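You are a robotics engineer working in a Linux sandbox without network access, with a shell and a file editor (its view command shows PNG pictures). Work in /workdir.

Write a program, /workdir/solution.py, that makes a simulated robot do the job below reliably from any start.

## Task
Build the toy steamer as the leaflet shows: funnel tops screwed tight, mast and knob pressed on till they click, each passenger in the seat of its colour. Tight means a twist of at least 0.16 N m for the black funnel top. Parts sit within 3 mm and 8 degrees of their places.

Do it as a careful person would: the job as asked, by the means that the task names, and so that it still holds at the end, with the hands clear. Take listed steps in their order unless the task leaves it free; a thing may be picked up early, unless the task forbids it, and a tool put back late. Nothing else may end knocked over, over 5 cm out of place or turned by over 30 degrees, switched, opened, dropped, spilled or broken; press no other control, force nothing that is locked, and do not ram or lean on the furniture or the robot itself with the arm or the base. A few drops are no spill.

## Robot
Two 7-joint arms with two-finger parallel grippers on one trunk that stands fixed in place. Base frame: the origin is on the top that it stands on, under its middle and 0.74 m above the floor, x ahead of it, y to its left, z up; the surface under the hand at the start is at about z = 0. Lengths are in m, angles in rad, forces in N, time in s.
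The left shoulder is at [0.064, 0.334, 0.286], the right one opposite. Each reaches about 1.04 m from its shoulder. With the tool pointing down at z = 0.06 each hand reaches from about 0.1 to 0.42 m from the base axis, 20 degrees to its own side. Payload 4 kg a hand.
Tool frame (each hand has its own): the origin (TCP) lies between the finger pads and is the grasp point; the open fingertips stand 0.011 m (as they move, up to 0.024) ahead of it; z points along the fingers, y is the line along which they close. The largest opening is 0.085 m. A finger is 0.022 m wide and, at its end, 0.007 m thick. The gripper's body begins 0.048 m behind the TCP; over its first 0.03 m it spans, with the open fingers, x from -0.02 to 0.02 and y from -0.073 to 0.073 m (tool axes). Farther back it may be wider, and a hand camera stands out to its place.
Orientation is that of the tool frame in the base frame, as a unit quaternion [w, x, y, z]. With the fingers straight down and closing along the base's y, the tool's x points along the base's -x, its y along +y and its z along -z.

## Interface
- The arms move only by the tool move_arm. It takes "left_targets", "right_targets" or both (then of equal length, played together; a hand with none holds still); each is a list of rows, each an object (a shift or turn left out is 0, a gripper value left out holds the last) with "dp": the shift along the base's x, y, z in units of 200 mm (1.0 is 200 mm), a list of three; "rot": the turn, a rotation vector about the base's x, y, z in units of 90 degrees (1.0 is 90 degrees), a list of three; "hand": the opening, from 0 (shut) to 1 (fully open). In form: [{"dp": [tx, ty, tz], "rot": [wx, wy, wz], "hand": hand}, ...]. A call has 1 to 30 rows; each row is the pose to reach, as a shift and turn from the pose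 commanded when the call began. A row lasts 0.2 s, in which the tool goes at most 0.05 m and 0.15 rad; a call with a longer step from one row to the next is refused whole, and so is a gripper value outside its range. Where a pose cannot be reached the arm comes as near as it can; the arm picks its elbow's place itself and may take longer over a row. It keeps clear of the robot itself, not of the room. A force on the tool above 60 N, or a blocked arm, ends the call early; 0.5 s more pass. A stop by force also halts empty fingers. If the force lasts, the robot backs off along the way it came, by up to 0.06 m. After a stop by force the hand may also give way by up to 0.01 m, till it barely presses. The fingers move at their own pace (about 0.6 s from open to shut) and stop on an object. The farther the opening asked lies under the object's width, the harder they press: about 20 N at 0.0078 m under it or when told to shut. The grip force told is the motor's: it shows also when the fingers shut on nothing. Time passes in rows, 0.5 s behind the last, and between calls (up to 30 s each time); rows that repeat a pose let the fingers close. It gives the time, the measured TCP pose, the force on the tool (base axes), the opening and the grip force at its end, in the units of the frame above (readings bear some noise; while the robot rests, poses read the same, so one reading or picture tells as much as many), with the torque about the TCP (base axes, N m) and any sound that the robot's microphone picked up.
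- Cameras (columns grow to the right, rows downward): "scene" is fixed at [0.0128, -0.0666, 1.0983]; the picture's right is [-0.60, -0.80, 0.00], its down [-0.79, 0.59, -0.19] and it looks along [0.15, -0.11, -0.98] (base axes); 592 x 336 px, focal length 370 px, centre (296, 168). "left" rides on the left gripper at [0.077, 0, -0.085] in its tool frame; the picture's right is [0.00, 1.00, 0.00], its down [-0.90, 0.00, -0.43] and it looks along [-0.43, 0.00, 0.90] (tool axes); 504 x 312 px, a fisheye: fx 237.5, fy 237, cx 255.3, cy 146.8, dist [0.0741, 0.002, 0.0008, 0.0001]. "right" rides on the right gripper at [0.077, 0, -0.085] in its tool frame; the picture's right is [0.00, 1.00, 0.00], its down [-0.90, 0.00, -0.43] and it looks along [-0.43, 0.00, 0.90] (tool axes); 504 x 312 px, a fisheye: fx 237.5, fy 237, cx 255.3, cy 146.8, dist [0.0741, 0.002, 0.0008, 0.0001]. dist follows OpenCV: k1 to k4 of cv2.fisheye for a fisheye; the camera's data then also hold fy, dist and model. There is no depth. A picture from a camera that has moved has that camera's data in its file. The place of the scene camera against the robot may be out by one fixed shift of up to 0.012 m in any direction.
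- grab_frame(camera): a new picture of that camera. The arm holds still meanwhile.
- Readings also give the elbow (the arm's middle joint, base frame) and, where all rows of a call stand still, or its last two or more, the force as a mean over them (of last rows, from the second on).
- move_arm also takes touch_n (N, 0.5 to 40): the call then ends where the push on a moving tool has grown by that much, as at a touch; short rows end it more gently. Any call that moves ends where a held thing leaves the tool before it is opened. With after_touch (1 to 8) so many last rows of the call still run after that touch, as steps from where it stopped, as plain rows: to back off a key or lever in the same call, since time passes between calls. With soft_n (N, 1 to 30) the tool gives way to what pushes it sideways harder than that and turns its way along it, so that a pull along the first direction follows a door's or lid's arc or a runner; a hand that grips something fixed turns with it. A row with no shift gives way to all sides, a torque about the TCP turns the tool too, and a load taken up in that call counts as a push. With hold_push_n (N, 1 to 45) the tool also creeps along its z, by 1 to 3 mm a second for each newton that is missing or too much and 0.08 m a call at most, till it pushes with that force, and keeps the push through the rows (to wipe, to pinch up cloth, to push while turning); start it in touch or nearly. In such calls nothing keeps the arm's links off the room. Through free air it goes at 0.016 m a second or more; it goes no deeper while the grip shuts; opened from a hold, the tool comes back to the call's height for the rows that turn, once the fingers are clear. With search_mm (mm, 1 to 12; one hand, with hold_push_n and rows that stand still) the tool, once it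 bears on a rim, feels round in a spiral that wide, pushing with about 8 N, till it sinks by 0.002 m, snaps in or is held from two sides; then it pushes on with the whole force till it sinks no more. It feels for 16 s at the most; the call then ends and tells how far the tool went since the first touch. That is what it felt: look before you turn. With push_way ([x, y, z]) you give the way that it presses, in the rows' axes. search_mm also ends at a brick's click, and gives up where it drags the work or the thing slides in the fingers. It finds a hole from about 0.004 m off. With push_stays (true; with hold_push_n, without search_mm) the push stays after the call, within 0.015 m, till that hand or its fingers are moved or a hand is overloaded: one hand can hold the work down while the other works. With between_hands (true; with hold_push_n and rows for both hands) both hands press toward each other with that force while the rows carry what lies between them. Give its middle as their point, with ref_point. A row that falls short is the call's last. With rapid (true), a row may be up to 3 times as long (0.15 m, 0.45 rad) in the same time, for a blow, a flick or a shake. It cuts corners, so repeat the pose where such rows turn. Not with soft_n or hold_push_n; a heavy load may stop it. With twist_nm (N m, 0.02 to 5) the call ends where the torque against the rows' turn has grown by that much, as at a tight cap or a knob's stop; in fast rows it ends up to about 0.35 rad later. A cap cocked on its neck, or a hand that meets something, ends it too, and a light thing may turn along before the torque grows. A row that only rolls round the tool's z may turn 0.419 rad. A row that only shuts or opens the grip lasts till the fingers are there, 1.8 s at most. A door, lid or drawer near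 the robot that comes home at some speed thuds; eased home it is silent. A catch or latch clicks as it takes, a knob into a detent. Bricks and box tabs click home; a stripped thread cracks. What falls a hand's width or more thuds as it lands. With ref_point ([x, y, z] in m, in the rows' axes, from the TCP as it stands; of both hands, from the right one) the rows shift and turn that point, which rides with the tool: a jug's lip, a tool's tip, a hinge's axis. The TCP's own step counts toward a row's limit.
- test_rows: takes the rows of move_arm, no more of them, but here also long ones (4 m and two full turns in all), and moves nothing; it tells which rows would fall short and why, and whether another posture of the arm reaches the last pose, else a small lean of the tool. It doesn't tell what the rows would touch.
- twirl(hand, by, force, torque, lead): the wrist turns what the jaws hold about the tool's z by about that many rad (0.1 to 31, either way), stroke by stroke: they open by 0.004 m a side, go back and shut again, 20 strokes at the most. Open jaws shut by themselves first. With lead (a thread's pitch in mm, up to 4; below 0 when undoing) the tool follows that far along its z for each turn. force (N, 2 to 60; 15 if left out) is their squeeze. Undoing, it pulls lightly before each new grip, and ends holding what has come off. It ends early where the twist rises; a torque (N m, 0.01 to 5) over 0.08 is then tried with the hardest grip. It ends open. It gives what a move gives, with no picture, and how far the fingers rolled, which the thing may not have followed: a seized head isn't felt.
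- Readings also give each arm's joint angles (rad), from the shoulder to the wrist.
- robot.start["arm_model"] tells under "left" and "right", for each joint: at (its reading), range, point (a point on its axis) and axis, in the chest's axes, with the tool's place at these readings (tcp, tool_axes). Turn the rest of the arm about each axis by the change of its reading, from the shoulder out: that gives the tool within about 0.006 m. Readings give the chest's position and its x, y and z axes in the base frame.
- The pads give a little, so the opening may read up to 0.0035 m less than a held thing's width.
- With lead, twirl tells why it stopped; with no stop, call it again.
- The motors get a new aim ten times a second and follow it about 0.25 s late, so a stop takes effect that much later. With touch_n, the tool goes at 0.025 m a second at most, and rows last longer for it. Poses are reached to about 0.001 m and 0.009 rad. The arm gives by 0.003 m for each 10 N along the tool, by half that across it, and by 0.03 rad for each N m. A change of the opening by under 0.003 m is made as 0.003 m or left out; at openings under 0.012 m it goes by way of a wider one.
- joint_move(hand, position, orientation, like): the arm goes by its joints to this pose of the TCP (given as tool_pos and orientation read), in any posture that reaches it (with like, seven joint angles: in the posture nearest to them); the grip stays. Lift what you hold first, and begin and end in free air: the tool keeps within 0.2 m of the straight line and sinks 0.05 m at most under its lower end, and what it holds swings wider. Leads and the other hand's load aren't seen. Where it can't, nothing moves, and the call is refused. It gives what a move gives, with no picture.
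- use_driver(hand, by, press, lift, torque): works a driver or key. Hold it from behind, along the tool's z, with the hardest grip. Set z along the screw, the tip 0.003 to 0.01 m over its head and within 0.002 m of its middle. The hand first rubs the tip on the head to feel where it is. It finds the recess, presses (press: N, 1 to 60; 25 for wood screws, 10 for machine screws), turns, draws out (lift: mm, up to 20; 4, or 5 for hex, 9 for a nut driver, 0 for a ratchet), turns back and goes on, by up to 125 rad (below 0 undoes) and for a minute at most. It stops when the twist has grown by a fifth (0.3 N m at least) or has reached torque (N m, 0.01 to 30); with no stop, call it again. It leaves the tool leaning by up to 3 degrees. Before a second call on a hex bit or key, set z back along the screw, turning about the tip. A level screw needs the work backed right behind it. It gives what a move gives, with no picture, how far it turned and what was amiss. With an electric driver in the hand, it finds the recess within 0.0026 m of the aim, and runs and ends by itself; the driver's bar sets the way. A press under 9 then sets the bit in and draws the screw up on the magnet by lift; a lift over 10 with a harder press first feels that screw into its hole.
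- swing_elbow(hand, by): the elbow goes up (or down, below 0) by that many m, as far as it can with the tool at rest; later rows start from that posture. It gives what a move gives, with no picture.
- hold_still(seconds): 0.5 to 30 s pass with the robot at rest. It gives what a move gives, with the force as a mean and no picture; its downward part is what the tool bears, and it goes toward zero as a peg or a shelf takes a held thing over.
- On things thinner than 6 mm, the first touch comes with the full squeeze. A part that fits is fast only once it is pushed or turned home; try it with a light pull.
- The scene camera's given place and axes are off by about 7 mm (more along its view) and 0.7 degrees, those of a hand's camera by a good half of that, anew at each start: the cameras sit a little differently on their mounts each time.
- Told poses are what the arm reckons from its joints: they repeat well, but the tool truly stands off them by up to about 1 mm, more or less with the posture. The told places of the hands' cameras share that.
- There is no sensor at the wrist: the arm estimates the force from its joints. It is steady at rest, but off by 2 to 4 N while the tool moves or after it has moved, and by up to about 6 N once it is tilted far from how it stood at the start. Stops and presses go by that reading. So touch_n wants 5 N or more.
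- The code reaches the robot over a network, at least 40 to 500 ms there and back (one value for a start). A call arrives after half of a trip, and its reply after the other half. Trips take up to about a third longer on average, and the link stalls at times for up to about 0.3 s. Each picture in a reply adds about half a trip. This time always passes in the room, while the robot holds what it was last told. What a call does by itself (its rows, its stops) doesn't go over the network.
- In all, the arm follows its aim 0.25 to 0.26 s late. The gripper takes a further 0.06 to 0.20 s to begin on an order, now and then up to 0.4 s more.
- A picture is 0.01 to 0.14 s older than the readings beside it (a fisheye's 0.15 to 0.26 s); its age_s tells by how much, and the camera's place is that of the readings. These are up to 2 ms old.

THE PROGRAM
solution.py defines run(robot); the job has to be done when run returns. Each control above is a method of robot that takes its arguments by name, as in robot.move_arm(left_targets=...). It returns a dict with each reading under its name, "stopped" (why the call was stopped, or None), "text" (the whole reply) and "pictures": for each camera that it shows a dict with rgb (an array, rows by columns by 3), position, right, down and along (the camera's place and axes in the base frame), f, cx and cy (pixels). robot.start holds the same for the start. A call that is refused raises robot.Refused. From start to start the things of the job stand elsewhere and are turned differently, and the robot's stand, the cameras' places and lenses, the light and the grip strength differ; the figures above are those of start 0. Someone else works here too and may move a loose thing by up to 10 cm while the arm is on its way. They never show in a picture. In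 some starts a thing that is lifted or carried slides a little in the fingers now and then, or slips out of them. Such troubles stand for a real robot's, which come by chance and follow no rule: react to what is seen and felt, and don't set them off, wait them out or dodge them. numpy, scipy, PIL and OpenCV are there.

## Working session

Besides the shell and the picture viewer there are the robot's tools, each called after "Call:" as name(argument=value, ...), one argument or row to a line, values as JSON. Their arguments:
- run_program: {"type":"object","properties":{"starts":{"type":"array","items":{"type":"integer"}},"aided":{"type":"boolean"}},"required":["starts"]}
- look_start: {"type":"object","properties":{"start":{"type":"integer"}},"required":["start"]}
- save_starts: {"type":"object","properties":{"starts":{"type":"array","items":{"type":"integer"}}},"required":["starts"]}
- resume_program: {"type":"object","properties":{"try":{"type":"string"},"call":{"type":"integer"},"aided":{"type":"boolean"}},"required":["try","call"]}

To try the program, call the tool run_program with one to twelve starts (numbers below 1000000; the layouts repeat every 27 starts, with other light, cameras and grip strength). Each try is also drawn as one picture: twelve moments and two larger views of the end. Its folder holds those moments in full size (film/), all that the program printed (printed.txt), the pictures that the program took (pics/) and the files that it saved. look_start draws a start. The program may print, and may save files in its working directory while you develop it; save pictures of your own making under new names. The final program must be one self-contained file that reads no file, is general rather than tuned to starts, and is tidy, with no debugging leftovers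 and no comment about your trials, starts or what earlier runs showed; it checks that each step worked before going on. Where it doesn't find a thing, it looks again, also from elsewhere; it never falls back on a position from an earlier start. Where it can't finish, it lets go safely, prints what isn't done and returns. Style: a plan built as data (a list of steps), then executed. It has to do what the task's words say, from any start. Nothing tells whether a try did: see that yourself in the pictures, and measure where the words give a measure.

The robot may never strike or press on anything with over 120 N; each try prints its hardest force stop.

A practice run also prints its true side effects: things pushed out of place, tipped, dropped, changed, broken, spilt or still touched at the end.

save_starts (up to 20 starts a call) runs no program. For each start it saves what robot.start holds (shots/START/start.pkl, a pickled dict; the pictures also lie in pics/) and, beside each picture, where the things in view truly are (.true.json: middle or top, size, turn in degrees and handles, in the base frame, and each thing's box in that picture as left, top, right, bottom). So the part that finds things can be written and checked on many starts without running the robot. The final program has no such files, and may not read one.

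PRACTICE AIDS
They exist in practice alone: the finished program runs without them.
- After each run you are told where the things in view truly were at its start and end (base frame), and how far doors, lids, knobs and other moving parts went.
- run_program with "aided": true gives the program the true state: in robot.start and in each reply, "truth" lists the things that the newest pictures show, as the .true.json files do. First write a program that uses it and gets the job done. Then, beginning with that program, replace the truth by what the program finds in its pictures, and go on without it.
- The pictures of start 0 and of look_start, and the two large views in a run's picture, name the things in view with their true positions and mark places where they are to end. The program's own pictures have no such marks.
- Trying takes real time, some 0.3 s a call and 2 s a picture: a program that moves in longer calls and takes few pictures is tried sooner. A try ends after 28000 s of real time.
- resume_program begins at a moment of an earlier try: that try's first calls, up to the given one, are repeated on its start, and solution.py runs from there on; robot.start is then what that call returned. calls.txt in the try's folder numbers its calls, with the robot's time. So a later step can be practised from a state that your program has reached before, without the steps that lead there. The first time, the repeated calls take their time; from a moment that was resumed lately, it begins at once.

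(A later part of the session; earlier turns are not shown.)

```bash
cd /workdir; ls; wc -l src/*; cat build.sh
```

```text
build.sh
cal12.pkl
cal25.npy
cal25b.npy
cam.py
devdrop.py
devtail.py
drops.py
dv.py
dv2.py
dv3.py
e1.py
ed.py
ex_common.py
hc.pkl
hc2.py
ih.py
leaf.py
lg.py
lib0.py
m1.py
m2.py
m3.py
m4.py
m5.py
m6.py
meas.py
o1.txt
o2.txt
off.py
pics
runs
shots
slides.py
sol_017.py
solution.py
src
src_017
src_019
start0
t1.py
t10.py
t11.py
t12.py
t13.py
t14.py
t15.py
t16.py
t17.py
t18.py
t19.py
t2.py
t20.py
t21.py
t22.py
t23.py
t24.py
t25.py
t26.py
t27.py
t28.py
t29.py
t3.py
t4.py
t5.py
t6.py
t7.py
t8.py
t9.py
tab.py
tab.txt
tw.py
undef.py
v
   76 src/a_head.py
  304 src/b_shapes.py
  447 src/c_vision.py
  201 src/d_arm.py
  204 src/e_scene.py
  206 src/f_grips.py
  428 src/g_builder.py
   73 src/h_plan.py
 1939 total
#!/bin/bash
# build.sh dev|final|drop P ONLY
cd /workdir
if [ "$1" = final ]; then cat src/*.py | grep -v '#DBG' > solution.py
elif [ "$1" = drop ]; then cat src/*.py devtail.py > solution.py; sed "s/@P@/$2/; s/@ONLY@/$3/" devdrop.py >> solution.py
else cat src/*.py devtail.py > solution.py; fi
python -c "import ast;ast.parse(open('solution.py').read())" && wc -l solution.py
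```

```bash
cd /workdir; cat src/a_head.py src/b_shapes.py
```

```text
"""Builds the toy steamer of the leaflet with two arms and their hand cameras."""
from contextlib import suppress
from dataclasses import dataclass, field
from functools import cached_property, lru_cache
from itertools import islice, permutations, product

import cv2
import numpy as np
from scipy.spatial.transform import Rotation

MM = 1e-3
DEG = np.pi / 180
UP = np.array([0.0, 0.0, 1.0])


# ---------------------------------------------------------------- poses

def shift(x=0.0, y=0.0, z=0.0):
    pose = np.eye(4)
    pose[:3, 3] = x, y, z
    return pose


def turn(x=0.0, y=0.0, z=0.0):
    pose = np.eye(4)
    pose[:3, :3] = cv2.Rodrigues(np.array([x, y, z], float))[0]
    return pose


def inverse(pose):
    result = np.eye(4)
    result[:3, :3] = pose[:3, :3].T
    result[:3, 3] = -pose[:3, :3].T @ pose[:3, 3]
    return result


def moved(pose, points):
    return np.asarray(points, float) @ pose[:3, :3].T + pose[:3, 3]


def nudged(pose, change, pivot=(0.0, 0.0, 0.0)):
    """The pose after a shift and a turn along the outer axes, the turn about a point of the body."""
    centre = moved(pose, pivot)
    return shift(*(centre + change[:3])) @ turn(*change[3:6]) @ shift(*-centre) @ pose


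def placed(pose, position):
    result = pose.copy()
    result[:3, 3] = position
    return result


def raised(pose, height):
    return shift(z=height) @ pose


def rotation_between(first, second):
    return Rotation.from_matrix(second[:3, :3] @ first[:3, :3].T).as_rotvec()


def heading(pose):
    return np.arctan2(pose[1, 0], pose[0, 0])


def wrapped(angle, period=2 * np.pi):
    return (angle + period / 2) % period - period / 2


def norm(vectors):
    return np.linalg.norm(vectors, axis=-1)


def unit(vectors):
    return vectors / (norm(vectors)[..., None] + 1e-12)


# ---------------------------------------------------------------- shapes

class Solid:
    """A convex body, given in mm as a stack of level rings that run counter-clockwise."""

    def __init__(self, rings, colour=None, top=None, contrast=(0, 0, 0), spacing=2.0):
        self.rings = np.asarray(rings, float) * MM
        self.colour, self.top = colour, top or colour
        self.contrast = unit(np.array(contrast, float))
        self.spacing = spacing * MM
        self.flat = len(self.rings) == 1
        self.corners = self.rings.reshape(-1, 3)
        self.centre = (self.corners.min(0) + self.corners.max(0)) / 2
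        self.radius = norm(self.corners - self.centre).max()
        ahead = np.roll(self.rings, -1, axis=1)
        sides = unit(np.cross(ahead[1:] - self.rings[:-1], self.rings[1:] - ahead[:-1]))
        self.normals = np.vstack([sides.reshape(-1, 3), -UP, UP])
        anchors = np.vstack([self.rings[:-1].reshape(-1, 3), self.rings[0, 0], self.rings[-1, 0]])
        self.offsets = (self.normals * anchors).sum(1)

    @cached_property
    def edges(self):
        """Points along all edges, with each edge's direction and its two faces."""
        levels, count, _ = self.rings.shape
        last = len(self.normals) - 1
        faces = np.vstack([np.full(count, last - 1), np.arange(last - 1).reshape(-1, count), np.full(count, last)])
        start = np.vstack([self.corners, self.rings[:-1].reshape(-1, 3)])
        end = np.vstack([np.roll(self.rings, -1, axis=1).reshape(-1, 3), self.rings[1:].reshape(-1, 3)])
        one = np.r_[faces[:-1].ravel(), np.roll(faces[1:-1], 1, axis=1).ravel()]
        other = np.r_[faces[1:].ravel(), faces[1:-1].ravel()]
        pieces = np.maximum(1, np.round(norm(end - start) / self.spacing)).astype(int)
        edge = np.repeat(np.arange(len(start)), pieces)
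        along = np.concatenate([(np.arange(n) + 0.5) / n for n in pieces])[:, None]
        return start[edge] + along * (end - start)[edge], unit(end - start)[edge], one[edge], other[edge]

    def contour(self, eye):
        """Points of the outline and of the sharp edges that face the eye; their directions; outward ways."""
        points, tangents, one, other = self.edges
        facing = self.normals @ eye > self.offsets
        sharp = (self.normals[one] * self.normals[other]).sum(1) < 0.5
        shown = (facing[one] != facing[other]) | (facing[one] & sharp)
        outward = points - self.centre if self.flat else self.normals[one] + self.normals[other]
        return points[shown], tangents[shown], outward[shown]

    @cached_property
    def skin(self):
        """Points spread over the faces, away from the edges, with normals and colours."""
        count = self.rings.shape[1]
        ahead = np.roll(self.rings, -1, axis=1)
        spots = [(0.5, 0.5)] if count > 8 else list(product((0.2, 0.5, 0.8), (0.3, 0.7)))
        points, faces = [], []
        for across, high in spots:
            line = self.rings + across * (ahead - self.rings)
            points.append((line[:-1] + high * (line[1:] - line[:-1])).reshape(-1, 3))
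            faces.append(np.arange(len(self.normals) - 2))
        for face, ring in ((-2, self.rings[0]), (-1, self.rings[-1])):
            rim = np.vstack([ring, (ring + np.roll(ring, -1, axis=0)) / 2]) if count <= 8 else ring
            for share in (0.55, 0.8):
                points.append(ring.mean(0) + share * (rim - ring.mean(0)))
                faces.append(np.full(len(rim), face))
        points, faces = np.vstack(points), np.concatenate(faces)
        return points, self.normals[faces], np.where(faces == -1, self.top, self.colour)

    @cached_property
    def cloud(self):
        """Points all over the surface."""
        spacing = max(self.spacing, 4 * MM)
        lines = [np.arange(low, high, spacing) for low, high in zip(self.corners.min(0), self.corners.max(0))]
        grid = np.stack(np.meshgrid(*lines), axis=-1).reshape(-1, 3)
        gaps = grid @ self.normals.T - self.offsets
        surface = grid - gaps.max(1)[:, None] * self.normals[gaps.argmax(1)]
        return thinned(np.vstack([self.edges[0], surface[np.abs(gaps.max(1) + spacing / 2) < 0.51 * spacing]]), spacing)

    def holds(self, points, margin=0.0):
        """Whether each point lies inside the body, grown by the margin."""
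        return (points @ self.normals.T - self.offsets).max(-1) < margin

    def hides(self, points, eye, margin):
        """Whether the body, grown by the margin, lies between each point and the eye."""
        hidden = np.zeros(len(points), bool)
        rays = eye - points
        near = norm(np.cross(unit(rays), self.centre - points)) < self.radius + margin
        if self.flat or not near.any():
            return hidden
        depth = self.offsets + margin - points[near] @ self.normals.T
        rate = rays[near] @ self.normals.T
        when = depth / np.where(np.abs(rate) < 1e-12, 1e-12, rate)
        enters = np.where(rate < 0, when, 0).max(1).clip(0)
        leaves = np.where(rate >= 0, when, 1).min(1)
        hidden[near] = leaves > enters
        return hidden


def level(outline, z):
    return np.c_[outline, np.full(len(outline), float(z))]


def oval(half_x, half_y, count=32):
    angle = np.arange(count) * 2 * np.pi / count
    return np.c_[half_x * np.cos(angle), half_y * np.sin(angle)]


def oblong(x0, x1, y0, y1):
    return np.array([[x0, y0], [x1, y0], [x1, y1], [x0, y1]], float)


def prism(outline, z0, z1, *colours, **options):
    return Solid([level(outline, z0), level(outline, z1)], *colours, **options)


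def block(length, width, z0, z1, *colours, **options):
    return prism(oblong(-length / 2, length / 2, -width / 2, width / 2), z0, z1, *colours, **options)


def lid(outline, z0, z1, *colours):
    """A prism whose upper edge is rounded."""
    return Solid([level(outline, z0), level(outline, z1 - 0.8), level(outline * (1 - 0.8 / outline.max(0)), z1)], *colours)


def lathe(profile, *colours, at=(0, 0), count=32, **options):
    return Solid([level(oval(r, r, count) + at, z) for r, z in profile], *colours, **options)


def rod(diameter, z0, z1, *colours, **options):
    return lathe([(diameter / 2, z0), (diameter / 2, z1)], *colours, **options)


def hole(diameter, z, at=(0, 0)):
    return lathe([(diameter / 2, z)], "any", at=at, count=16)


@dataclass(eq=False)
class Shape:
    """A thing's bodies, from the middle of its foot. Bodies without a colour only hide and obstruct."""
    name: str
    solids: list
    period: float = 0.0
    grip_level: float = 0.0
    reversible: bool = False

    @cached_property
    def corners(self):
        return np.vstack([solid.corners for solid in self.solids])

    @cached_property
    def height(self):
        return self.corners[:, 2].max()

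    @cached_property
    def radius(self):
        return norm(self.corners[:, :2]).max()

    @cached_property
    def middle(self):
        return UP * self.height / 2

    @cached_property
    def cloud(self):
        return np.vstack([solid.cloud for solid in self.solids if not solid.flat])

    @cached_property
    def skin(self):
        parts = [solid.skin for solid in self.solids if solid.colour and not solid.flat]
        points, normals, colours = (np.concatenate(column) for column in zip(*parts))
        spacing = max(3 * MM, self.radius / 12)
        keep = thinning(points + spacing * normals, spacing)
        return points[keep], normals[keep], colours[keep]

    def hides(self, points, eye, margin):
        return np.any([solid.hides(points, eye, margin) for solid in self.solids], axis=0)

    def contour(self, eye):
        parts = [(*solid.contour(eye), solid.contrast) for solid in self.solids if solid.colour]
        points, tangents, outward = (np.vstack([part[i] for part in parts]) for i in range(3))
        contrast = np.vstack([np.tile(part[3], (len(part[0]), 1)) for part in parts])
        shown = ~self.hides(points, eye, -0.2 * MM)
        return points[shown], tangents[shown], outward[shown], contrast[shown]


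def thinning(points, spacing):
    return np.unique(np.round(points / spacing).astype(int), axis=0, return_index=True)[1]


def thinned(points, spacing):
    return points[thinning(points, spacing)]


def hull_outline():
    stern = np.linspace(0, np.pi / 2, 16)
    bow = np.linspace(0, 1, 24)
    side = np.vstack([np.c_[-127.2 - 47.9 * np.cos(stern), 57.6 * np.sin(stern)],
                      np.c_[64.8 + 110.2 * bow, 57.6 * (1 - bow ** 2.36)]])
    return np.vstack([side[::-1], side[1:-1] * [1, -1]])


def rounded(length, width, radius):
    corner = oval(radius, radius, 20)[:6]
    corners = [corner + [length / 2 - radius, width / 2 - radius]]
    corners.append(corners[0][::-1] * [-1, 1])
    return np.vstack([*corners, -corners[0], -corners[1]])


def tray_body():
    outer, inner = rounded(320, 240, 20), rounded(306, 226, 13)
    rim = [prism(np.array([outer[i - 1], outer[i], inner[i], inner[i - 1]]), 0, TRAY_RIM) for i in range(len(outer))]
    return Shape("tray", [prism(outer, 0, TRAY_FLOOR), *rim])


def easel_section(z):
    front = np.c_[np.full(13, -75 + z / np.tan(60 * DEG)), np.linspace(213, -213, 13)]
    return level(np.vstack([front, [[76, -213], [76, 213]]]), z)


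def passenger(colour):
    return Shape(f"{colour} passenger", [
        lathe([(8.2, 0), (8.9, 1), (8.9, 26), (7.9, 29), (5.5, 31.5)], colour),
        lathe([(4.5, 31.5), (7.2, 35), (8, 39), (7.2, 43)], "wood"),
        rod(17.8, 43, 45, colour), lathe([(6.1, 45), (5.5, 49)], colour)], grip_level=14 * MM)


DECK_LEVEL = 40
POSTS = [(12, 0), (-48, 0)]
SEATS = {"blue": (-101, 42), "purple": (-101, -42), "yellow": (63, 42), "green": (63, -42)}
SEAT_CONTRAST = {"blue": (-1, -0.8, -0.3), "purple": (-0.6, -1, 0), "yellow": (0.4, 0.4, -1), "green": (-1, 0.3, 0)}

HULL = Shape("hull", [
    prism(hull_outline(), DECK_LEVEL - 4, DECK_LEVEL, "wood", contrast=(1, 0.3, 0), spacing=3),
    *[lathe([(12.4, DECK_LEVEL), (12.4, 45.6), (11.4, 46.8)], colour, at=SEATS[colour], contrast=way)
      for colour, way in SEAT_CONTRAST.items()],
    *[rod(10, DECK_LEVEL, 138, at=at, count=12) for at in POSTS],
    rod(8, DECK_LEVEL, 62, at=(-150, 0), count=12), rod(8, DECK_LEVEL, 50, at=(125, 0), count=12)],
    period=2 * np.pi)
TRAY_FLOOR, TRAY_RIM = 5, 14
TRAY = Shape("tray", [prism(rounded(320, 240, 20), TRAY_RIM - 2, TRAY_RIM, "wood", contrast=(1, -0.5, -0.7), spacing=5)],
             period=np.pi)
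TRAY_BODY = tray_body()
SHOULDER = Shape("shoulder", [rod(100, 0, 220, count=16, spacing=12), rod(150, 220, 350, count=16, spacing=12)])
POLE = Shape("camera pole", [rod(106, 0, 65, count=16, spacing=12), prism(oblong(-90, 32, -34, 34), 65, 700, spacing=20)])
LEAFLET = Shape("leaflet", [Solid([easel_section(z) for z in (0, 20, 40, 60, 90, 130, 190, 258)], "white", spacing=6)],
                period=2 * np.pi)
BOAT = Shape("lifeboat", [prism(oval(27, 9.5, 40), 0, 13.3, "orange"), lid(oval(27, 9.5, 40), 13.3, 15, "white")],
             period=np.pi, grip_level=4 * MM)
SALOON = Shape("saloon", [block(120, 54, 0, 30, "white"), hole(11, 30, (30, 0)), hole(11, 30, (-30, 0))],
               period=np.pi, grip_level=19 * MM, reversible=True)
DECK = Shape("upper deck", [block(124, 58, 0, 8, "blue"), hole(11, 8, (30, 0)), hole(11, 8, (-30, 0))],
             period=np.pi, grip_level=-4 * MM, reversible=True)
ROOF = oblong(-17, 17, -20.6, 20.6)
CABIN = Shape("cabin", [block(30.6, 39.6, 0, 25, "yellow"), lid(ROOF, 25, 28, "green", "greenish")],
              period=np.pi, grip_level=11 * MM)
WHEELHOUSE = Shape("wheelhouse", [block(30.6, 39.6, 0, 51, "white"), lid(ROOF, 51, 54, "red")],
                   period=np.pi, grip_level=26 * MM)
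FUNNEL = Shape("funnel", [rod(29.3, 0, 34, "red"), hole(11.4, 34)], grip_level=12 * MM, reversible=True)
BAND = Shape("funnel band", [lathe([(14.6, 0), (15, 11.9)], "white"), hole(11, 11.9)], grip_level=2.5 * MM, reversible=True)
TOP = Shape("funnel top", [rod(28.8, 0, 22, "black"), hole(22.4, 22), hole(11, 0)], grip_level=6 * MM)
BUOY = Shape("lifebuoy", [lathe([(15, 0), (16.5, 2), (17, 5.15), (16.5, 8.3), (15, 10.3)], "striped"), hole(11.3, 10.3)],
             grip_level=2 * MM, reversible=True)
MAST = Shape("mast", [rod(16, 0, 72, "wood"), rod(9, 72, 117, "wood")], grip_level=50 * MM)
BASKET = Shape("basket", [lathe([(12.4, 0), (13.4, 1.5), (13.9, 15.6)], "green", "greenish"), hole(23, 15.6), hole(9, 0)],
               grip_level=3 * MM)
KNOB = Shape("knob", [lathe([(8.8, 0), (10.3, 5), (10.8, 10), (10.2, 14), (8.4, 17.5), (5.7, 20.2), (2.4, 21.7)], "yellow"),
                      hole(9, 0)], grip_level=3 * MM)
PASSENGERS = {colour: passenger(colour) for colour in SEATS}


# ---------------------------------------------------------------- the hand

MAX_OPENING = 85 * MM
PAD_DEPTH, PAD_HALF_WIDTH = 7 * MM, 11 * MM
CAMERA_TILT = 25.5 * DEG
CAMERA_MOUNT = shift(0.077, 0, -0.085) @ turn(y=-CAMERA_TILT) @ turn(z=np.pi / 2)


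def fingertip(opening):
    """How far ahead of the TCP the fingertips stand."""
    return np.sqrt(57.1 ** 2 - (opening / MM / 2 - 4.9) ** 2) * MM - 32 * MM


def hand_shape(opening):
    """The hand in the tool frame: first what its own camera sees of it, then the rest."""
    return hand_opened_by(round(opening / MM))


@lru_cache(maxsize=None)
def hand_opened_by(millimetres):
    inner, tip = millimetres / 2, fingertip(millimetres * MM) / MM
    solids = []
    for side in (1, -1):
        def section(half_x, y0, y1, z):
            return level(oblong(-half_x, half_x, *sorted((side * y0, side * y1))), z)
        solids += [
            Solid([section(11, inner, inner + 11, tip - 37), section(11, inner, inner + 7, tip)], spacing=4),
            Solid([section(15, inner - 1, inner + 32, tip - 60), section(15, inner, inner + 30, tip - 43),
                   section(13, inner, inner + 11, tip - 37)], spacing=5),
            Solid([section(19.5, 5, 50 + inner / 2, -82), section(19.5, inner - 3, inner + 32, tip - 55)], spacing=5)]
    solids += [block(36, 70, -100, -59, spacing=5), rod(77, -150, -96, count=16, spacing=6),
               prism(oblong(38, 101, -17, 17), -128, -75, spacing=5),
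               prism(oblong(30, 82, -46, 46), -164, -137, spacing=6), rod(90, -350, -150, count=12, spacing=15),
               block(40, 70, -78, -48, spacing=5)]
    return Shape("hand", solids)


FINGER_SOLIDS, SEEN_OF_HAND = 6, 8
```

```bash
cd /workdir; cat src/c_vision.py
```

```text
# ---------------------------------------------------------------- pictures

def ramp(values, low, high):
    return np.clip((values - low) / (high - low), 0, 1)


# colour: (hue, hue tolerance, least saturation, greatest saturation)
HUES = {"red": (0, 13, 0.42, 2), "orange": (26, 10, 0.66, 2), "yellow": (52, 11, 0.5, 2),
        "green": (125, 32, 0.4, 2), "blue": (217, 18, 0.3, 2), "purple": (276, 26, 0.25, 2),
        "wood": (37, 18, 0.14, 0.8), "table": (125, 45, 0.1, 0.42), "greenish": (125, 45, 0.1, 2)}


class View:
    """A picture of a hand's camera, with the camera's pose and what the hand covers of it."""

    def __init__(self, picture, opening, correction=np.eye(4), held=None):
        self.rgb = np.asarray(picture["rgb"], np.float32)
        self.focal = np.array([picture["f"], picture.get("fy", picture["f"])])
        self.centre = np.array([picture["cx"], picture["cy"]])
        self.distortion = np.asarray(picture["dist"], float)
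        axes = np.array([picture["right"], picture["down"], picture["along"]]).T
        self.told = shift(*picture["position"])
        self.told[:3, :3] = Rotation.from_matrix(axes).as_matrix()
        self.tool = self.told @ inverse(CAMERA_MOUNT)
        self.camera = self.told @ correction
        self.opening, self.held = opening, held
        self.colours = {}

    def pixels(self, points):
        """Where points in the camera's own axes show."""
        off_axis = norm(points[..., :2]) + 1e-12
        angle = np.arctan2(off_axis, points[..., 2])
        bent = angle * np.polyval([*self.distortion[::-1], 1], angle ** 2)
        return self.centre + self.focal * points[..., :2] * (bent / off_axis)[..., None]

    def project(self, points):
        return self.pixels(moved(inverse(self.camera), points))

    def mask(self, bodies):
        """Which pixels are clear of the picture's rim and of these bodies at their poses."""
        rows, columns = self.rgb.shape[:2]
        free = np.zeros((rows, columns), np.uint8)
        cv2.circle(free, tuple(self.centre.astype(int).tolist()), int(1.1 * self.focal[0]), 1, -1)
        for solid, pose in bodies:
            points = moved(inverse(self.camera) @ pose, solid.edges[0])
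            points = points[points[:, 2] > 0]
            if len(points):
                cv2.fillConvexPoly(free, cv2.convexHull(np.round(self.pixels(points)).astype(np.int32)), 0)
        return cv2.erode(free, np.ones((7, 7), np.uint8), borderValue=0).astype(np.float32)

    @cached_property
    def clear(self):
        bodies = [(solid, self.tool) for solid in hand_shape(self.opening).solids[:SEEN_OF_HAND]]
        if self.held:
            bodies += [(solid, self.tool @ self.held.pose) for solid in self.held.shape.solids]
        return self.mask(bodies)

    @cached_property
    def clear_in_hand(self):
        return self.mask([(solid, self.tool) for solid in hand_shape(self.opening).solids[FINGER_SOLIDS:SEEN_OF_HAND]])

    @cached_property
    def fingers(self):
        return Thing(Shape("fingers", hand_shape(self.opening).solids[:FINGER_SOLIDS]), self.tool)

    @cached_property
    def hsv(self):
        return cv2.split(cv2.cvtColor(cv2.GaussianBlur(self.rgb, (0, 0), 0.8) / 255, cv2.COLOR_RGB2HSV))

    def colour(self, name):
        """How well each pixel agrees with a colour, or with any of a tuple of colours, from 0 to 1."""
        if name not in self.colours:
            hue, saturation, value = self.hsv
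            if isinstance(name, tuple):
                match = np.max([self.colour(one) for one in name], axis=0)
            elif name == "striped":
                red, white = (cv2.dilate(self.colour(one), np.ones((13, 13))) for one in ("red", "white"))
                match = cv2.dilate(self.colour(("red", "white")), np.ones((3, 3))) * red * white
            elif name == "white":
                match = ramp(saturation, 0.3, 0.18) * ramp(value, 0.3, 0.42) * (1 - self.colour("table"))
            elif name == "black":
                match = np.maximum(ramp(value, 0.33, 0.22), ramp(value, 0.68, 0.5) * ramp(saturation, 0.3, 0.2)
                                   * (1 - self.colour("table")))
            else:
                middle, spread, least, most = HUES[name]
                match = (ramp(np.abs(wrapped(hue - middle, 360)), 1.3 * spread, 0.8 * spread) * ramp(value, 0.05, 0.1)
                         * ramp(saturation, 0.8 * least, 1.1 * least) * ramp(saturation, 1.1 * most, 0.9 * most))
            self.colours[name] = match.astype(np.float32)
        return self.colours[name]

    @cached_property
    def grain(self):
        """The direction of the edges as a doubled angle, of length 1 on strong edges."""
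        smooth = cv2.GaussianBlur(self.rgb, (0, 0), 1.0)
        gx, gy = (cv2.Sobel(smooth, -1, dx, 1 - dx, scale=1 / 8) for dx in (1, 0))
        xx, yy, xy = (gx * gx).sum(2), (gy * gy).sum(2), (gx * gy).sum(2)
        return np.dstack([xx - yy, 2 * xy]) / (xx + yy + 30)[..., None]

    def edges(self, pixels, normals, contrast, reach):
        """How far along its normal the nearest clear edge lies from each pixel, and how strong that is."""
        steps = np.arange(-reach - 1, reach + 1.01, 0.25)
        line = pixels[:, None] + steps[:, None] * normals[:, None]
        aside = (normals[:, ::-1] * [1, -1])[:, None]
        profile = sum(sample(self.rgb, line + k * aside, cv2.INTER_CUBIC) for k in (-1, 0, 1)) / 3
        slope, steps = (profile[:, :-6] - profile[:, 6:]) / 1.5, steps[4:-4]
        strength = np.where(contrast.any(1)[:, None], (slope * contrast[:, None]).sum(2), norm(slope))
        before, here, after = strength[:, :-2], strength[:, 1:-1], strength[:, 2:]
        peaks = np.where((here >= before) & (here > after), here, 0).clip(0)
        best = np.arange(len(pixels)), np.argmax(np.sqrt(peaks) * np.exp(-0.5 * (steps / reach) ** 2), axis=1)
        bend = np.minimum(before[best] - 2 * here[best] + after[best], -1e-6)
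        return steps[best[1]] + 0.125 * np.clip((before[best] - after[best]) / bend, -1, 1), peaks[best]


def sample(image, pixels, method=cv2.INTER_LINEAR):
    """The image's values at pixels, 0 outside it."""
    grid = np.asarray(pixels, np.float32)
    if grid.size == 0:
        return np.zeros(grid.shape[:-1] + image.shape[2:], np.float32)
    values = cv2.remap(image, grid if grid.ndim == 3 else grid[None], None, method)
    return values if grid.ndim == 3 else values[0]


# ---------------------------------------------------------------- fitting shapes to pictures

@dataclass(eq=False)
class Thing:
    shape: Shape
    pose: np.ndarray

    @property
    def position(self):
        return self.pose[:3, 3]

    @property
    def middle(self):
        return moved(self.pose, self.shape.middle)

    @property
    def width(self):
        """How far it spreads along y: for a thing posed in the tool frame, between the fingers."""
        return np.ptp(moved(self.pose, self.shape.corners)[:, 1])

    @property
    def upright(self):
        return self.pose[2, 2] > 0.9999

    @property
    def on_edge(self):
        """Whether it is a flat thing that stands on its edge, and will be upright once it falls over."""
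        return self.shape.reversible and self.shape.height < self.shape.radius and abs(self.pose[2, 2]) < 0.3


@dataclass
class Sight:
    """A shape in one view, and the other things that may hide it there."""
    view: View
    shape: Shape
    others: list = field(default_factory=list)
    in_hand: bool = False

    def shown(self, points, pose):
        """Which of the shape's points the picture shows."""
        world = moved(pose, points)
        clear = self.view.clear_in_hand if self.in_hand else self.view.clear
        shown = sample(clear, self.view.project(world)) > 0.99
        for other in self.others + [self.view.fingers] * self.in_hand:
            back = inverse(other.pose)
            eye = moved(back, self.view.camera[:3, 3])
            shown[shown] = ~other.shape.hides(moved(back, world[shown]), eye, 1.5 * MM)
        return shown

    def contour(self, pose):
        """The contour's points that show, their pixels, normals and contrasts; and what share of all they are."""
        in_camera = inverse(self.view.camera) @ pose
        points, tangents, outward, contrast = self.shape.contour(inverse(in_camera)[:3, 3])
        pixels = self.view.pixels(moved(in_camera, points))
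        along, out = (self.view.pixels(moved(in_camera, points + MM * way)) - pixels for way in (tangents, outward))
        normals = unit(along[:, ::-1] * [1, -1])
        normals *= np.where((normals * out).sum(1) < 0, -1, 1)[:, None]
        shown = self.shown(points, pose)
        return points[shown], pixels[shown], normals[shown], contrast[shown], shown.mean()

    def measure(self, pose, reach):
        """Contour points with the pixels of the edges found beside them, their normals and weights."""
        points, pixels, normals, contrast, _ = self.contour(pose)
        if not len(points):
            return points, pixels, normals, np.zeros(0)
        offsets, strength = self.view.edges(pixels, normals, contrast, reach)
        apart = pixels[None] - pixels[:, None]
        across = np.abs((apart * normals[:, None]).sum(2))
        crowded = ((across > 0.7) & (across < 2.8) & (norm(apart) < across + 1) & (np.abs(normals @ normals.T) > 0.9))
        weights = ramp(strength, 4, 12) * np.where(crowded.any(1), 0.15, 1)
        return points, pixels + offsets[:, None] * normals, normals, weights

    def agreement(self, pose):
        """The shares of the contour that shows, of that which lies on edges, and of the skin in its colour."""
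        _, pixels, normals, contrast, share = self.contour(pose)
        if len(pixels) < 12:
            return 0.0, 0.0, 0.0
        offsets, strength = self.view.edges(pixels, normals, contrast, 2.0)
        aligned = (sample(self.view.grain, pixels) * doubled(normals)).sum(1) > 0.1
        on_edges = np.mean(ramp(np.abs(offsets), 1.6, 0.6) * ramp(strength, 2, 6) * aligned)
        points, faces, colours = self.shape.skin
        eye = moved(inverse(pose), self.view.camera[:3, 3])
        shown = ((unit(eye - points) * faces).sum(1) > 0.3) & ~self.shape.hides(points, eye, -0.2 * MM)
        shown &= self.shown(points, pose)
        spots = self.view.project(moved(pose, points))
        match = [sample(self.view.colour(name), spots[shown & (colours == name)]) for name in set(colours)]
        return share, on_edges, np.concatenate(match).mean() if shown.any() else 0.0

    def slide(self, pose, shifts):
        """Of the pose under each of these shifts, the one whose contour lies best on edges, and its score."""
        points, _, normals, _, share = self.contour(pose)
        if len(points) < 12:
            return pose, 0.0
        every = max(1, len(points) // 80)
        pixels = self.view.project(moved(pose, points[::every]) + shifts[:, None])
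        scores = (sample(self.view.grain, pixels) * doubled(normals[::every])).sum(2).mean(1)
        scores -= 0.05 * norm(shifts) / norm(shifts).max()
        return shift(*shifts[scores.argmax()]) @ pose, scores.max() * min(1, 2 * share)


def doubled(normals):
    return np.c_[normals[:, 0] ** 2 - normals[:, 1] ** 2, 2 * normals[:, 0] * normals[:, 1]]


def square(half, step, axes=(0, 1)):
    line = np.arange(-round(half / step), round(half / step) + 1) * step
    shifts = np.zeros((len(line) ** 2, 3))
    shifts[:, list(axes)] = list(product(line, line))
    return shifts


EDGE_NOISE = 0.6


def adjust(sights, poses_of, spreads, reaches):
    """Finds the parameters, each expected at 0 within its spread, that lay the sights' contours on the edges.

    poses_of gives the shape's pose in each sight for some parameters.
    """
    spreads = np.asarray(spreads, float)
    free = np.flatnonzero(spreads)
    values = np.zeros(len(spreads))
    for reach in reaches:
        found = [sight.measure(pose, reach) for sight, pose in zip(sights, poses_of(values))]
        trust = np.concatenate([weights for *_, weights in found])

        def errors(trial):
            return np.concatenate([((sight.view.project(moved(pose, points)) - pixels) * normals).sum(1)
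                                   for sight, pose, (points, pixels, normals, _) in zip(sights, poses_of(trial), found)])

        error = errors(values)
        slopes = np.array([(errors(values + 1e-5 * step) - error) / 1e-5 for step in np.eye(len(values))[free]]).T
        change = np.zeros(len(free))
        for _ in range(5):
            weights = trust / (1 + ((error + slopes @ change) / (0.3 * reach)) ** 2) / EDGE_NOISE ** 2
            stiffness = slopes.T @ (weights[:, None] * slopes) + np.diag(spreads[free] ** -2)
            change = -np.linalg.solve(stiffness, slopes.T @ (weights * error) + values[free] / spreads[free] ** 2)
        values[free] += change
    return values


@dataclass
class Match:
    """A thing, and how well some pictures bear it out."""
    thing: Thing
    shown: float
    on_edges: float
    in_colour: float

    @property
    def score(self):
        return (self.on_edges + 0.6 * self.in_colour) * min(1, 0.5 + self.shown)

    @property
    def good(self):
        return self.shown > 0.1 and self.on_edges > 0.5 and self.in_colour > 0.4


def judge(sights, pose):
    marks = np.array([sight.agreement(pose) for sight in sights])
    weights = [share ** 2 / norm((sight.view.camera - pose)[:3, 3]) ** 2 + 1e-9 for sight, share in zip(sights, marks[:, 0])]
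    return Match(Thing(sights[0].shape, pose), marks[:, 0].max(), *np.average(marks[:, 1:], axis=0, weights=weights))


def fit(sights, pose, spreads, reaches=(3, 2, 1.5, 1.5)):
    """Refines a pose; the spreads say how freely it may shift along and turn about the base's axes."""
    middle = sights[0].shape.middle
    change = adjust(sights, lambda values: [nudged(pose, values, middle)] * len(sights), spreads, reaches)
    return judge(sights, nudged(pose, change, middle))


def resting(shape, pose, play=0.02, lift=0.0):
    """The spreads of a thing that rests on a level surface."""
    spins_freely = shape.period == 0 and abs(pose[2, 2]) > 0.9
    return [play, play, lift, 0, 0, 0 if spins_freely else 10 * play]


def track(sight, pose):
    """Finds a resting thing within a few mm of where it is expected."""
    pose, _ = sight.slide(pose, square(6 * MM, 1 * MM))
    reaches = (6, 4, 3, 2, 1.5, 1.5) if sight.shape.radius > 0.1 else (3, 2, 1.5, 1.5)
    return fit([sight], pose, resting(sight.shape, pose), reaches)


def grid_step(shape):
    return max(2 * MM, shape.radius / 45)


def headings(shape, attitude):
    """The attitude, turned to every heading at which the shape looks different."""
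    span = shape.period if abs(attitude[2, 2]) > 0.5 else 2 * np.pi
    count = span * norm(moved(attitude, shape.corners)[:, :2]).max() / grid_step(shape) / 3
    return [turn(z=yaw) @ attitude for yaw in np.linspace(0, span, max(1, int(count)), endpoint=False)]


def probes(shape, attitude):
    """Spots that show the shape's colours from any place above it, and spots around it that don't."""
    points, normals, colours = shape.skin
    names = tuple(sorted(set(colours)))
    eye = moved(inverse(attitude), 10 * UP)
    upward = np.flatnonzero((normals @ attitude[2, :3] > 0.45) & ~shape.hides(points, eye, -0.2 * MM))
    upward = upward[::max(1, len(upward) // 40)]
    inside = moved(attitude, (points - 2.5 * MM * normals)[::max(1, len(points) // 60)])
    tops = moved(attitude, points[upward])
    corners = moved(attitude, shape.corners)
    rim = cv2.convexHull(corners[:, :2].astype(np.float32))[:, 0]
    widest = corners[norm(corners[:, None, :2] - rim).min(1) < 0.1 * MM, 2]
    side = np.roll(rim, -1, axis=0) - rim
    marks = np.linspace(0, norm(side).sum(), 25)[:-1] + 1e-4
    edge = np.searchsorted(np.cumsum(norm(side)), marks)
    around = rim[edge] + unit(side[edge]) * (marks - np.cumsum(norm(side))[edge] + norm(side[edge]))[:, None]
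    around += unit(side[edge][:, ::-1] * [1, -1]) * max(4 * MM, shape.radius / 20)
    around = level(around, widest.max() if shape.radius < 0.2 else widest.min())
    return ([(spot, tuple(name for name in names if name != "greenish"), 0.5 / len(inside)) for spot in inside]
            + [(spot, name, 0.5 / len(tops)) for spot, name in zip(tops, colours[upward])]
            + [(spot, names, -0.5 / len(around)) for spot in around])


def proposals(sight, attitudes, area, most):
    """Poses inside the area (x0, x1, y0, y1) at which the picture shows the shape's colours, the best first."""
    shape, view = sight.shape, sight.view
    step, cell = grid_step(shape), 6
    rim = int((shape.radius + shape.height) / step) + 6
    counts = [int(np.ceil((area[i + 1] - area[i]) / step / cell)) * cell for i in (0, 2)]
    lines = [area[2 * i] + step * np.arange(-rim, counts[i] + rim) for i in (0, 1)]
    ground = np.stack(np.meshgrid(*lines, indexing="ij"), axis=-1)
    free = view.mask([(solid, other.pose) for other in sight.others for solid in other.shape.solids]) * view.clear
    pixels, maps, found = {}, {}, []
    for attitude in attitudes:
        score = np.zeros(counts, np.float32)
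        for spot, name, weight in probes(shape, attitude):
            height = round(spot[2] / (2 * step))
            if height not in pixels:
                pixels[height] = view.project(np.dstack([ground, np.full(ground.shape[:2], 2 * step * height)]))
            if (height, name) not in maps:
                maps[height, name] = sample(free * (view.colour(name) - 0.3), pixels[height]) + 0.3
            i, j = np.round(spot[:2] / step).astype(int) + rim
            score += weight * maps[height, name][i:i + counts[0], j:j + counts[1]]
        cells = score.reshape(counts[0] // cell, cell, -1, cell).swapaxes(1, 2).reshape(counts[0] // cell, -1, cell ** 2)
        for i, j in zip(*np.nonzero(cells.max(2) > 0.3)):
            di, dj = divmod(cells[i, j].argmax(), cell)
            found.append((cells[i, j].max(), ground[rim + cell * i + di, rim + cell * j + dj], attitude))
    found.sort(key=lambda entry: -entry[0])
    return [shift(*place) @ attitude for _, place, attitude in found[:most]]


def search(sight, attitudes, area, count=1):
    """Finds up to so many things of a shape that rest in the area in one of these attitudes, the best first."""
    shape, view = sight.shape, sight.view
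    faint = "wood" in shape.skin[2] and shape.radius < 0.05
    poses = proposals(sight, attitudes, area, 1000 if faint else 25 if shape.radius > 0.1 else 50 * count)
    shifts = square(max(7.5 * MM, shape.radius / 8), 1.5 * MM)
    tried, matches = [], []
    for pose, score in sorted((Sight(view, shape).slide(pose, shifts) for pose in poses), key=lambda entry: -entry[1]):
        if score < 0.2 or len(tried) >= 4 + 2 * count:
            break
        if all(norm((pose - old)[:3, 3]) > 5 * MM or norm(rotation_between(pose, old)) > 0.3 for old in tried):
            tried.append(pose)
            matches.append(track(sight, pose))
    return sorted((match for match in matches if match.good), key=lambda match: -match.score)


def search_tumbled(sights, area, masked):
    """Finds a thing that lies in the area at any height and slant, from two views; the masked things are not it."""
    first, second = sights
    shape, eye = first.shape, first.view.camera[:3, 3]
    slants = np.arange(0, 91 if shape.reversible else 181, 22.5) * DEG
    ways = [turn(y=slant) for slant in slants] + [turn(x=slant) for slant in slants[1:-1] if shape.period]
    attitudes = [raised(attitude, height) for way in ways for height in (0.03, 0.09)
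                 for attitude in headings(shape, way @ shift(*-shape.middle))]
    guesses = []
    for pose in proposals(Sight(first.view, shape, masked), attitudes, area, 400):
        pose, _ = first.slide(pose, square(7.5 * MM, 1.5 * MM))
        pose, score = second.slide(pose, np.outer(np.arange(-50, 51, 2) * MM, unit(moved(pose, shape.middle) - eye)))
        guesses.append((score + first.slide(pose, square(MM, MM))[1], pose))
    guesses.sort(key=lambda guess: -guess[0])
    for most in (16, 4):
        matches = [fit(sights, pose, [0.01] * 3 + [0.3] * 3, (4, 3, 3, 2, 1.5, 1.5)) for _, pose in guesses[:most]]
        guesses = sorted(((match.score, match.thing.pose) for match in matches), key=lambda guess: -guess[0])
    return matches


def fit_in_hand(sight, held, lifted):
    """The pose in the tool frame of the part between the fingers. It may roll as they shut, and slide once lifted."""
    tool = sight.view.tool
    expected, axes = tool @ held.pose, turn(z=heading(tool))[:3, :3]

    def refined(way, spreads):
        pose = expected if way is None else sight.slide(expected, np.outer(np.arange(-12, 13) * MM, way))[0]
        change = adjust([sight], lambda values: [shift(*axes @ values) @ pose], np.array(spreads) * MM, (3, 2, 1.5, 1.5))
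        return judge([sight], shift(*axes @ change) @ pose)

    stayed = refined(None, (0.1, 0.4, 0.1))
    shifted = refined(UP, (0.1, 0.4, 5)) if lifted else refined(axes[:, 0], (2, 0.4, 0.05))
    if lifted and norm(shifted.thing.position - expected[:3, 3]) > 1.5 * MM:
        shifted = refined(UP, (4, 0.4, 4))
    match = shifted if shifted.on_edges > max(0.55, stayed.on_edges + 0.1) else stayed
    dbg("in hand" if lifted else "gripped", axes.T @ (match.thing.pose - expected)[:3, 3] * 1000, match)  #DBG
    return inverse(tool) @ match.thing.pose if match.on_edges > 0.4 else held.pose


def seat_colours(views, hull):
    """Where the seat of each colour is, in the hull's frame."""
    def match(colour, place):
        ring = moved(hull, level(oval(11, 11) + place, 47) * MM)
        return sum(sample(view.colour(colour), view.project(ring)).mean() for view in views)
    best = max(permutations(SEATS.values()), key=lambda places: sum(map(match, SEATS, places)))
    return dict(zip(SEATS, best))


def calibrate(views, hull):
    """How the camera truly sits on its mount, from views of the bare hull from several sides; and the hull's pose."""
    def correction(values):
        return shift(*values[:3]) @ turn(*values[3:6])

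    def poses_of(values):
        pose = nudged(hull, values[6:12])
        return [view.camera @ inverse(view.told @ correction(values)) @ shift(*wobble) @ pose
                for view, wobble in zip(views, values[12:].reshape(-1, 3))]

    spreads = [5 * MM] * 3 + [0.01] * 3 + [0.02, 0.02, 0, 0, 0, 0.1] + [0.3 * MM] * 3 * len(views)
    values = adjust([Sight(view, HULL) for view in views], poses_of, spreads, (12, 9, 6, 4, 3, 2, 1.5, 1.5))
    return correction(values), nudged(hull, values[6:12])
```

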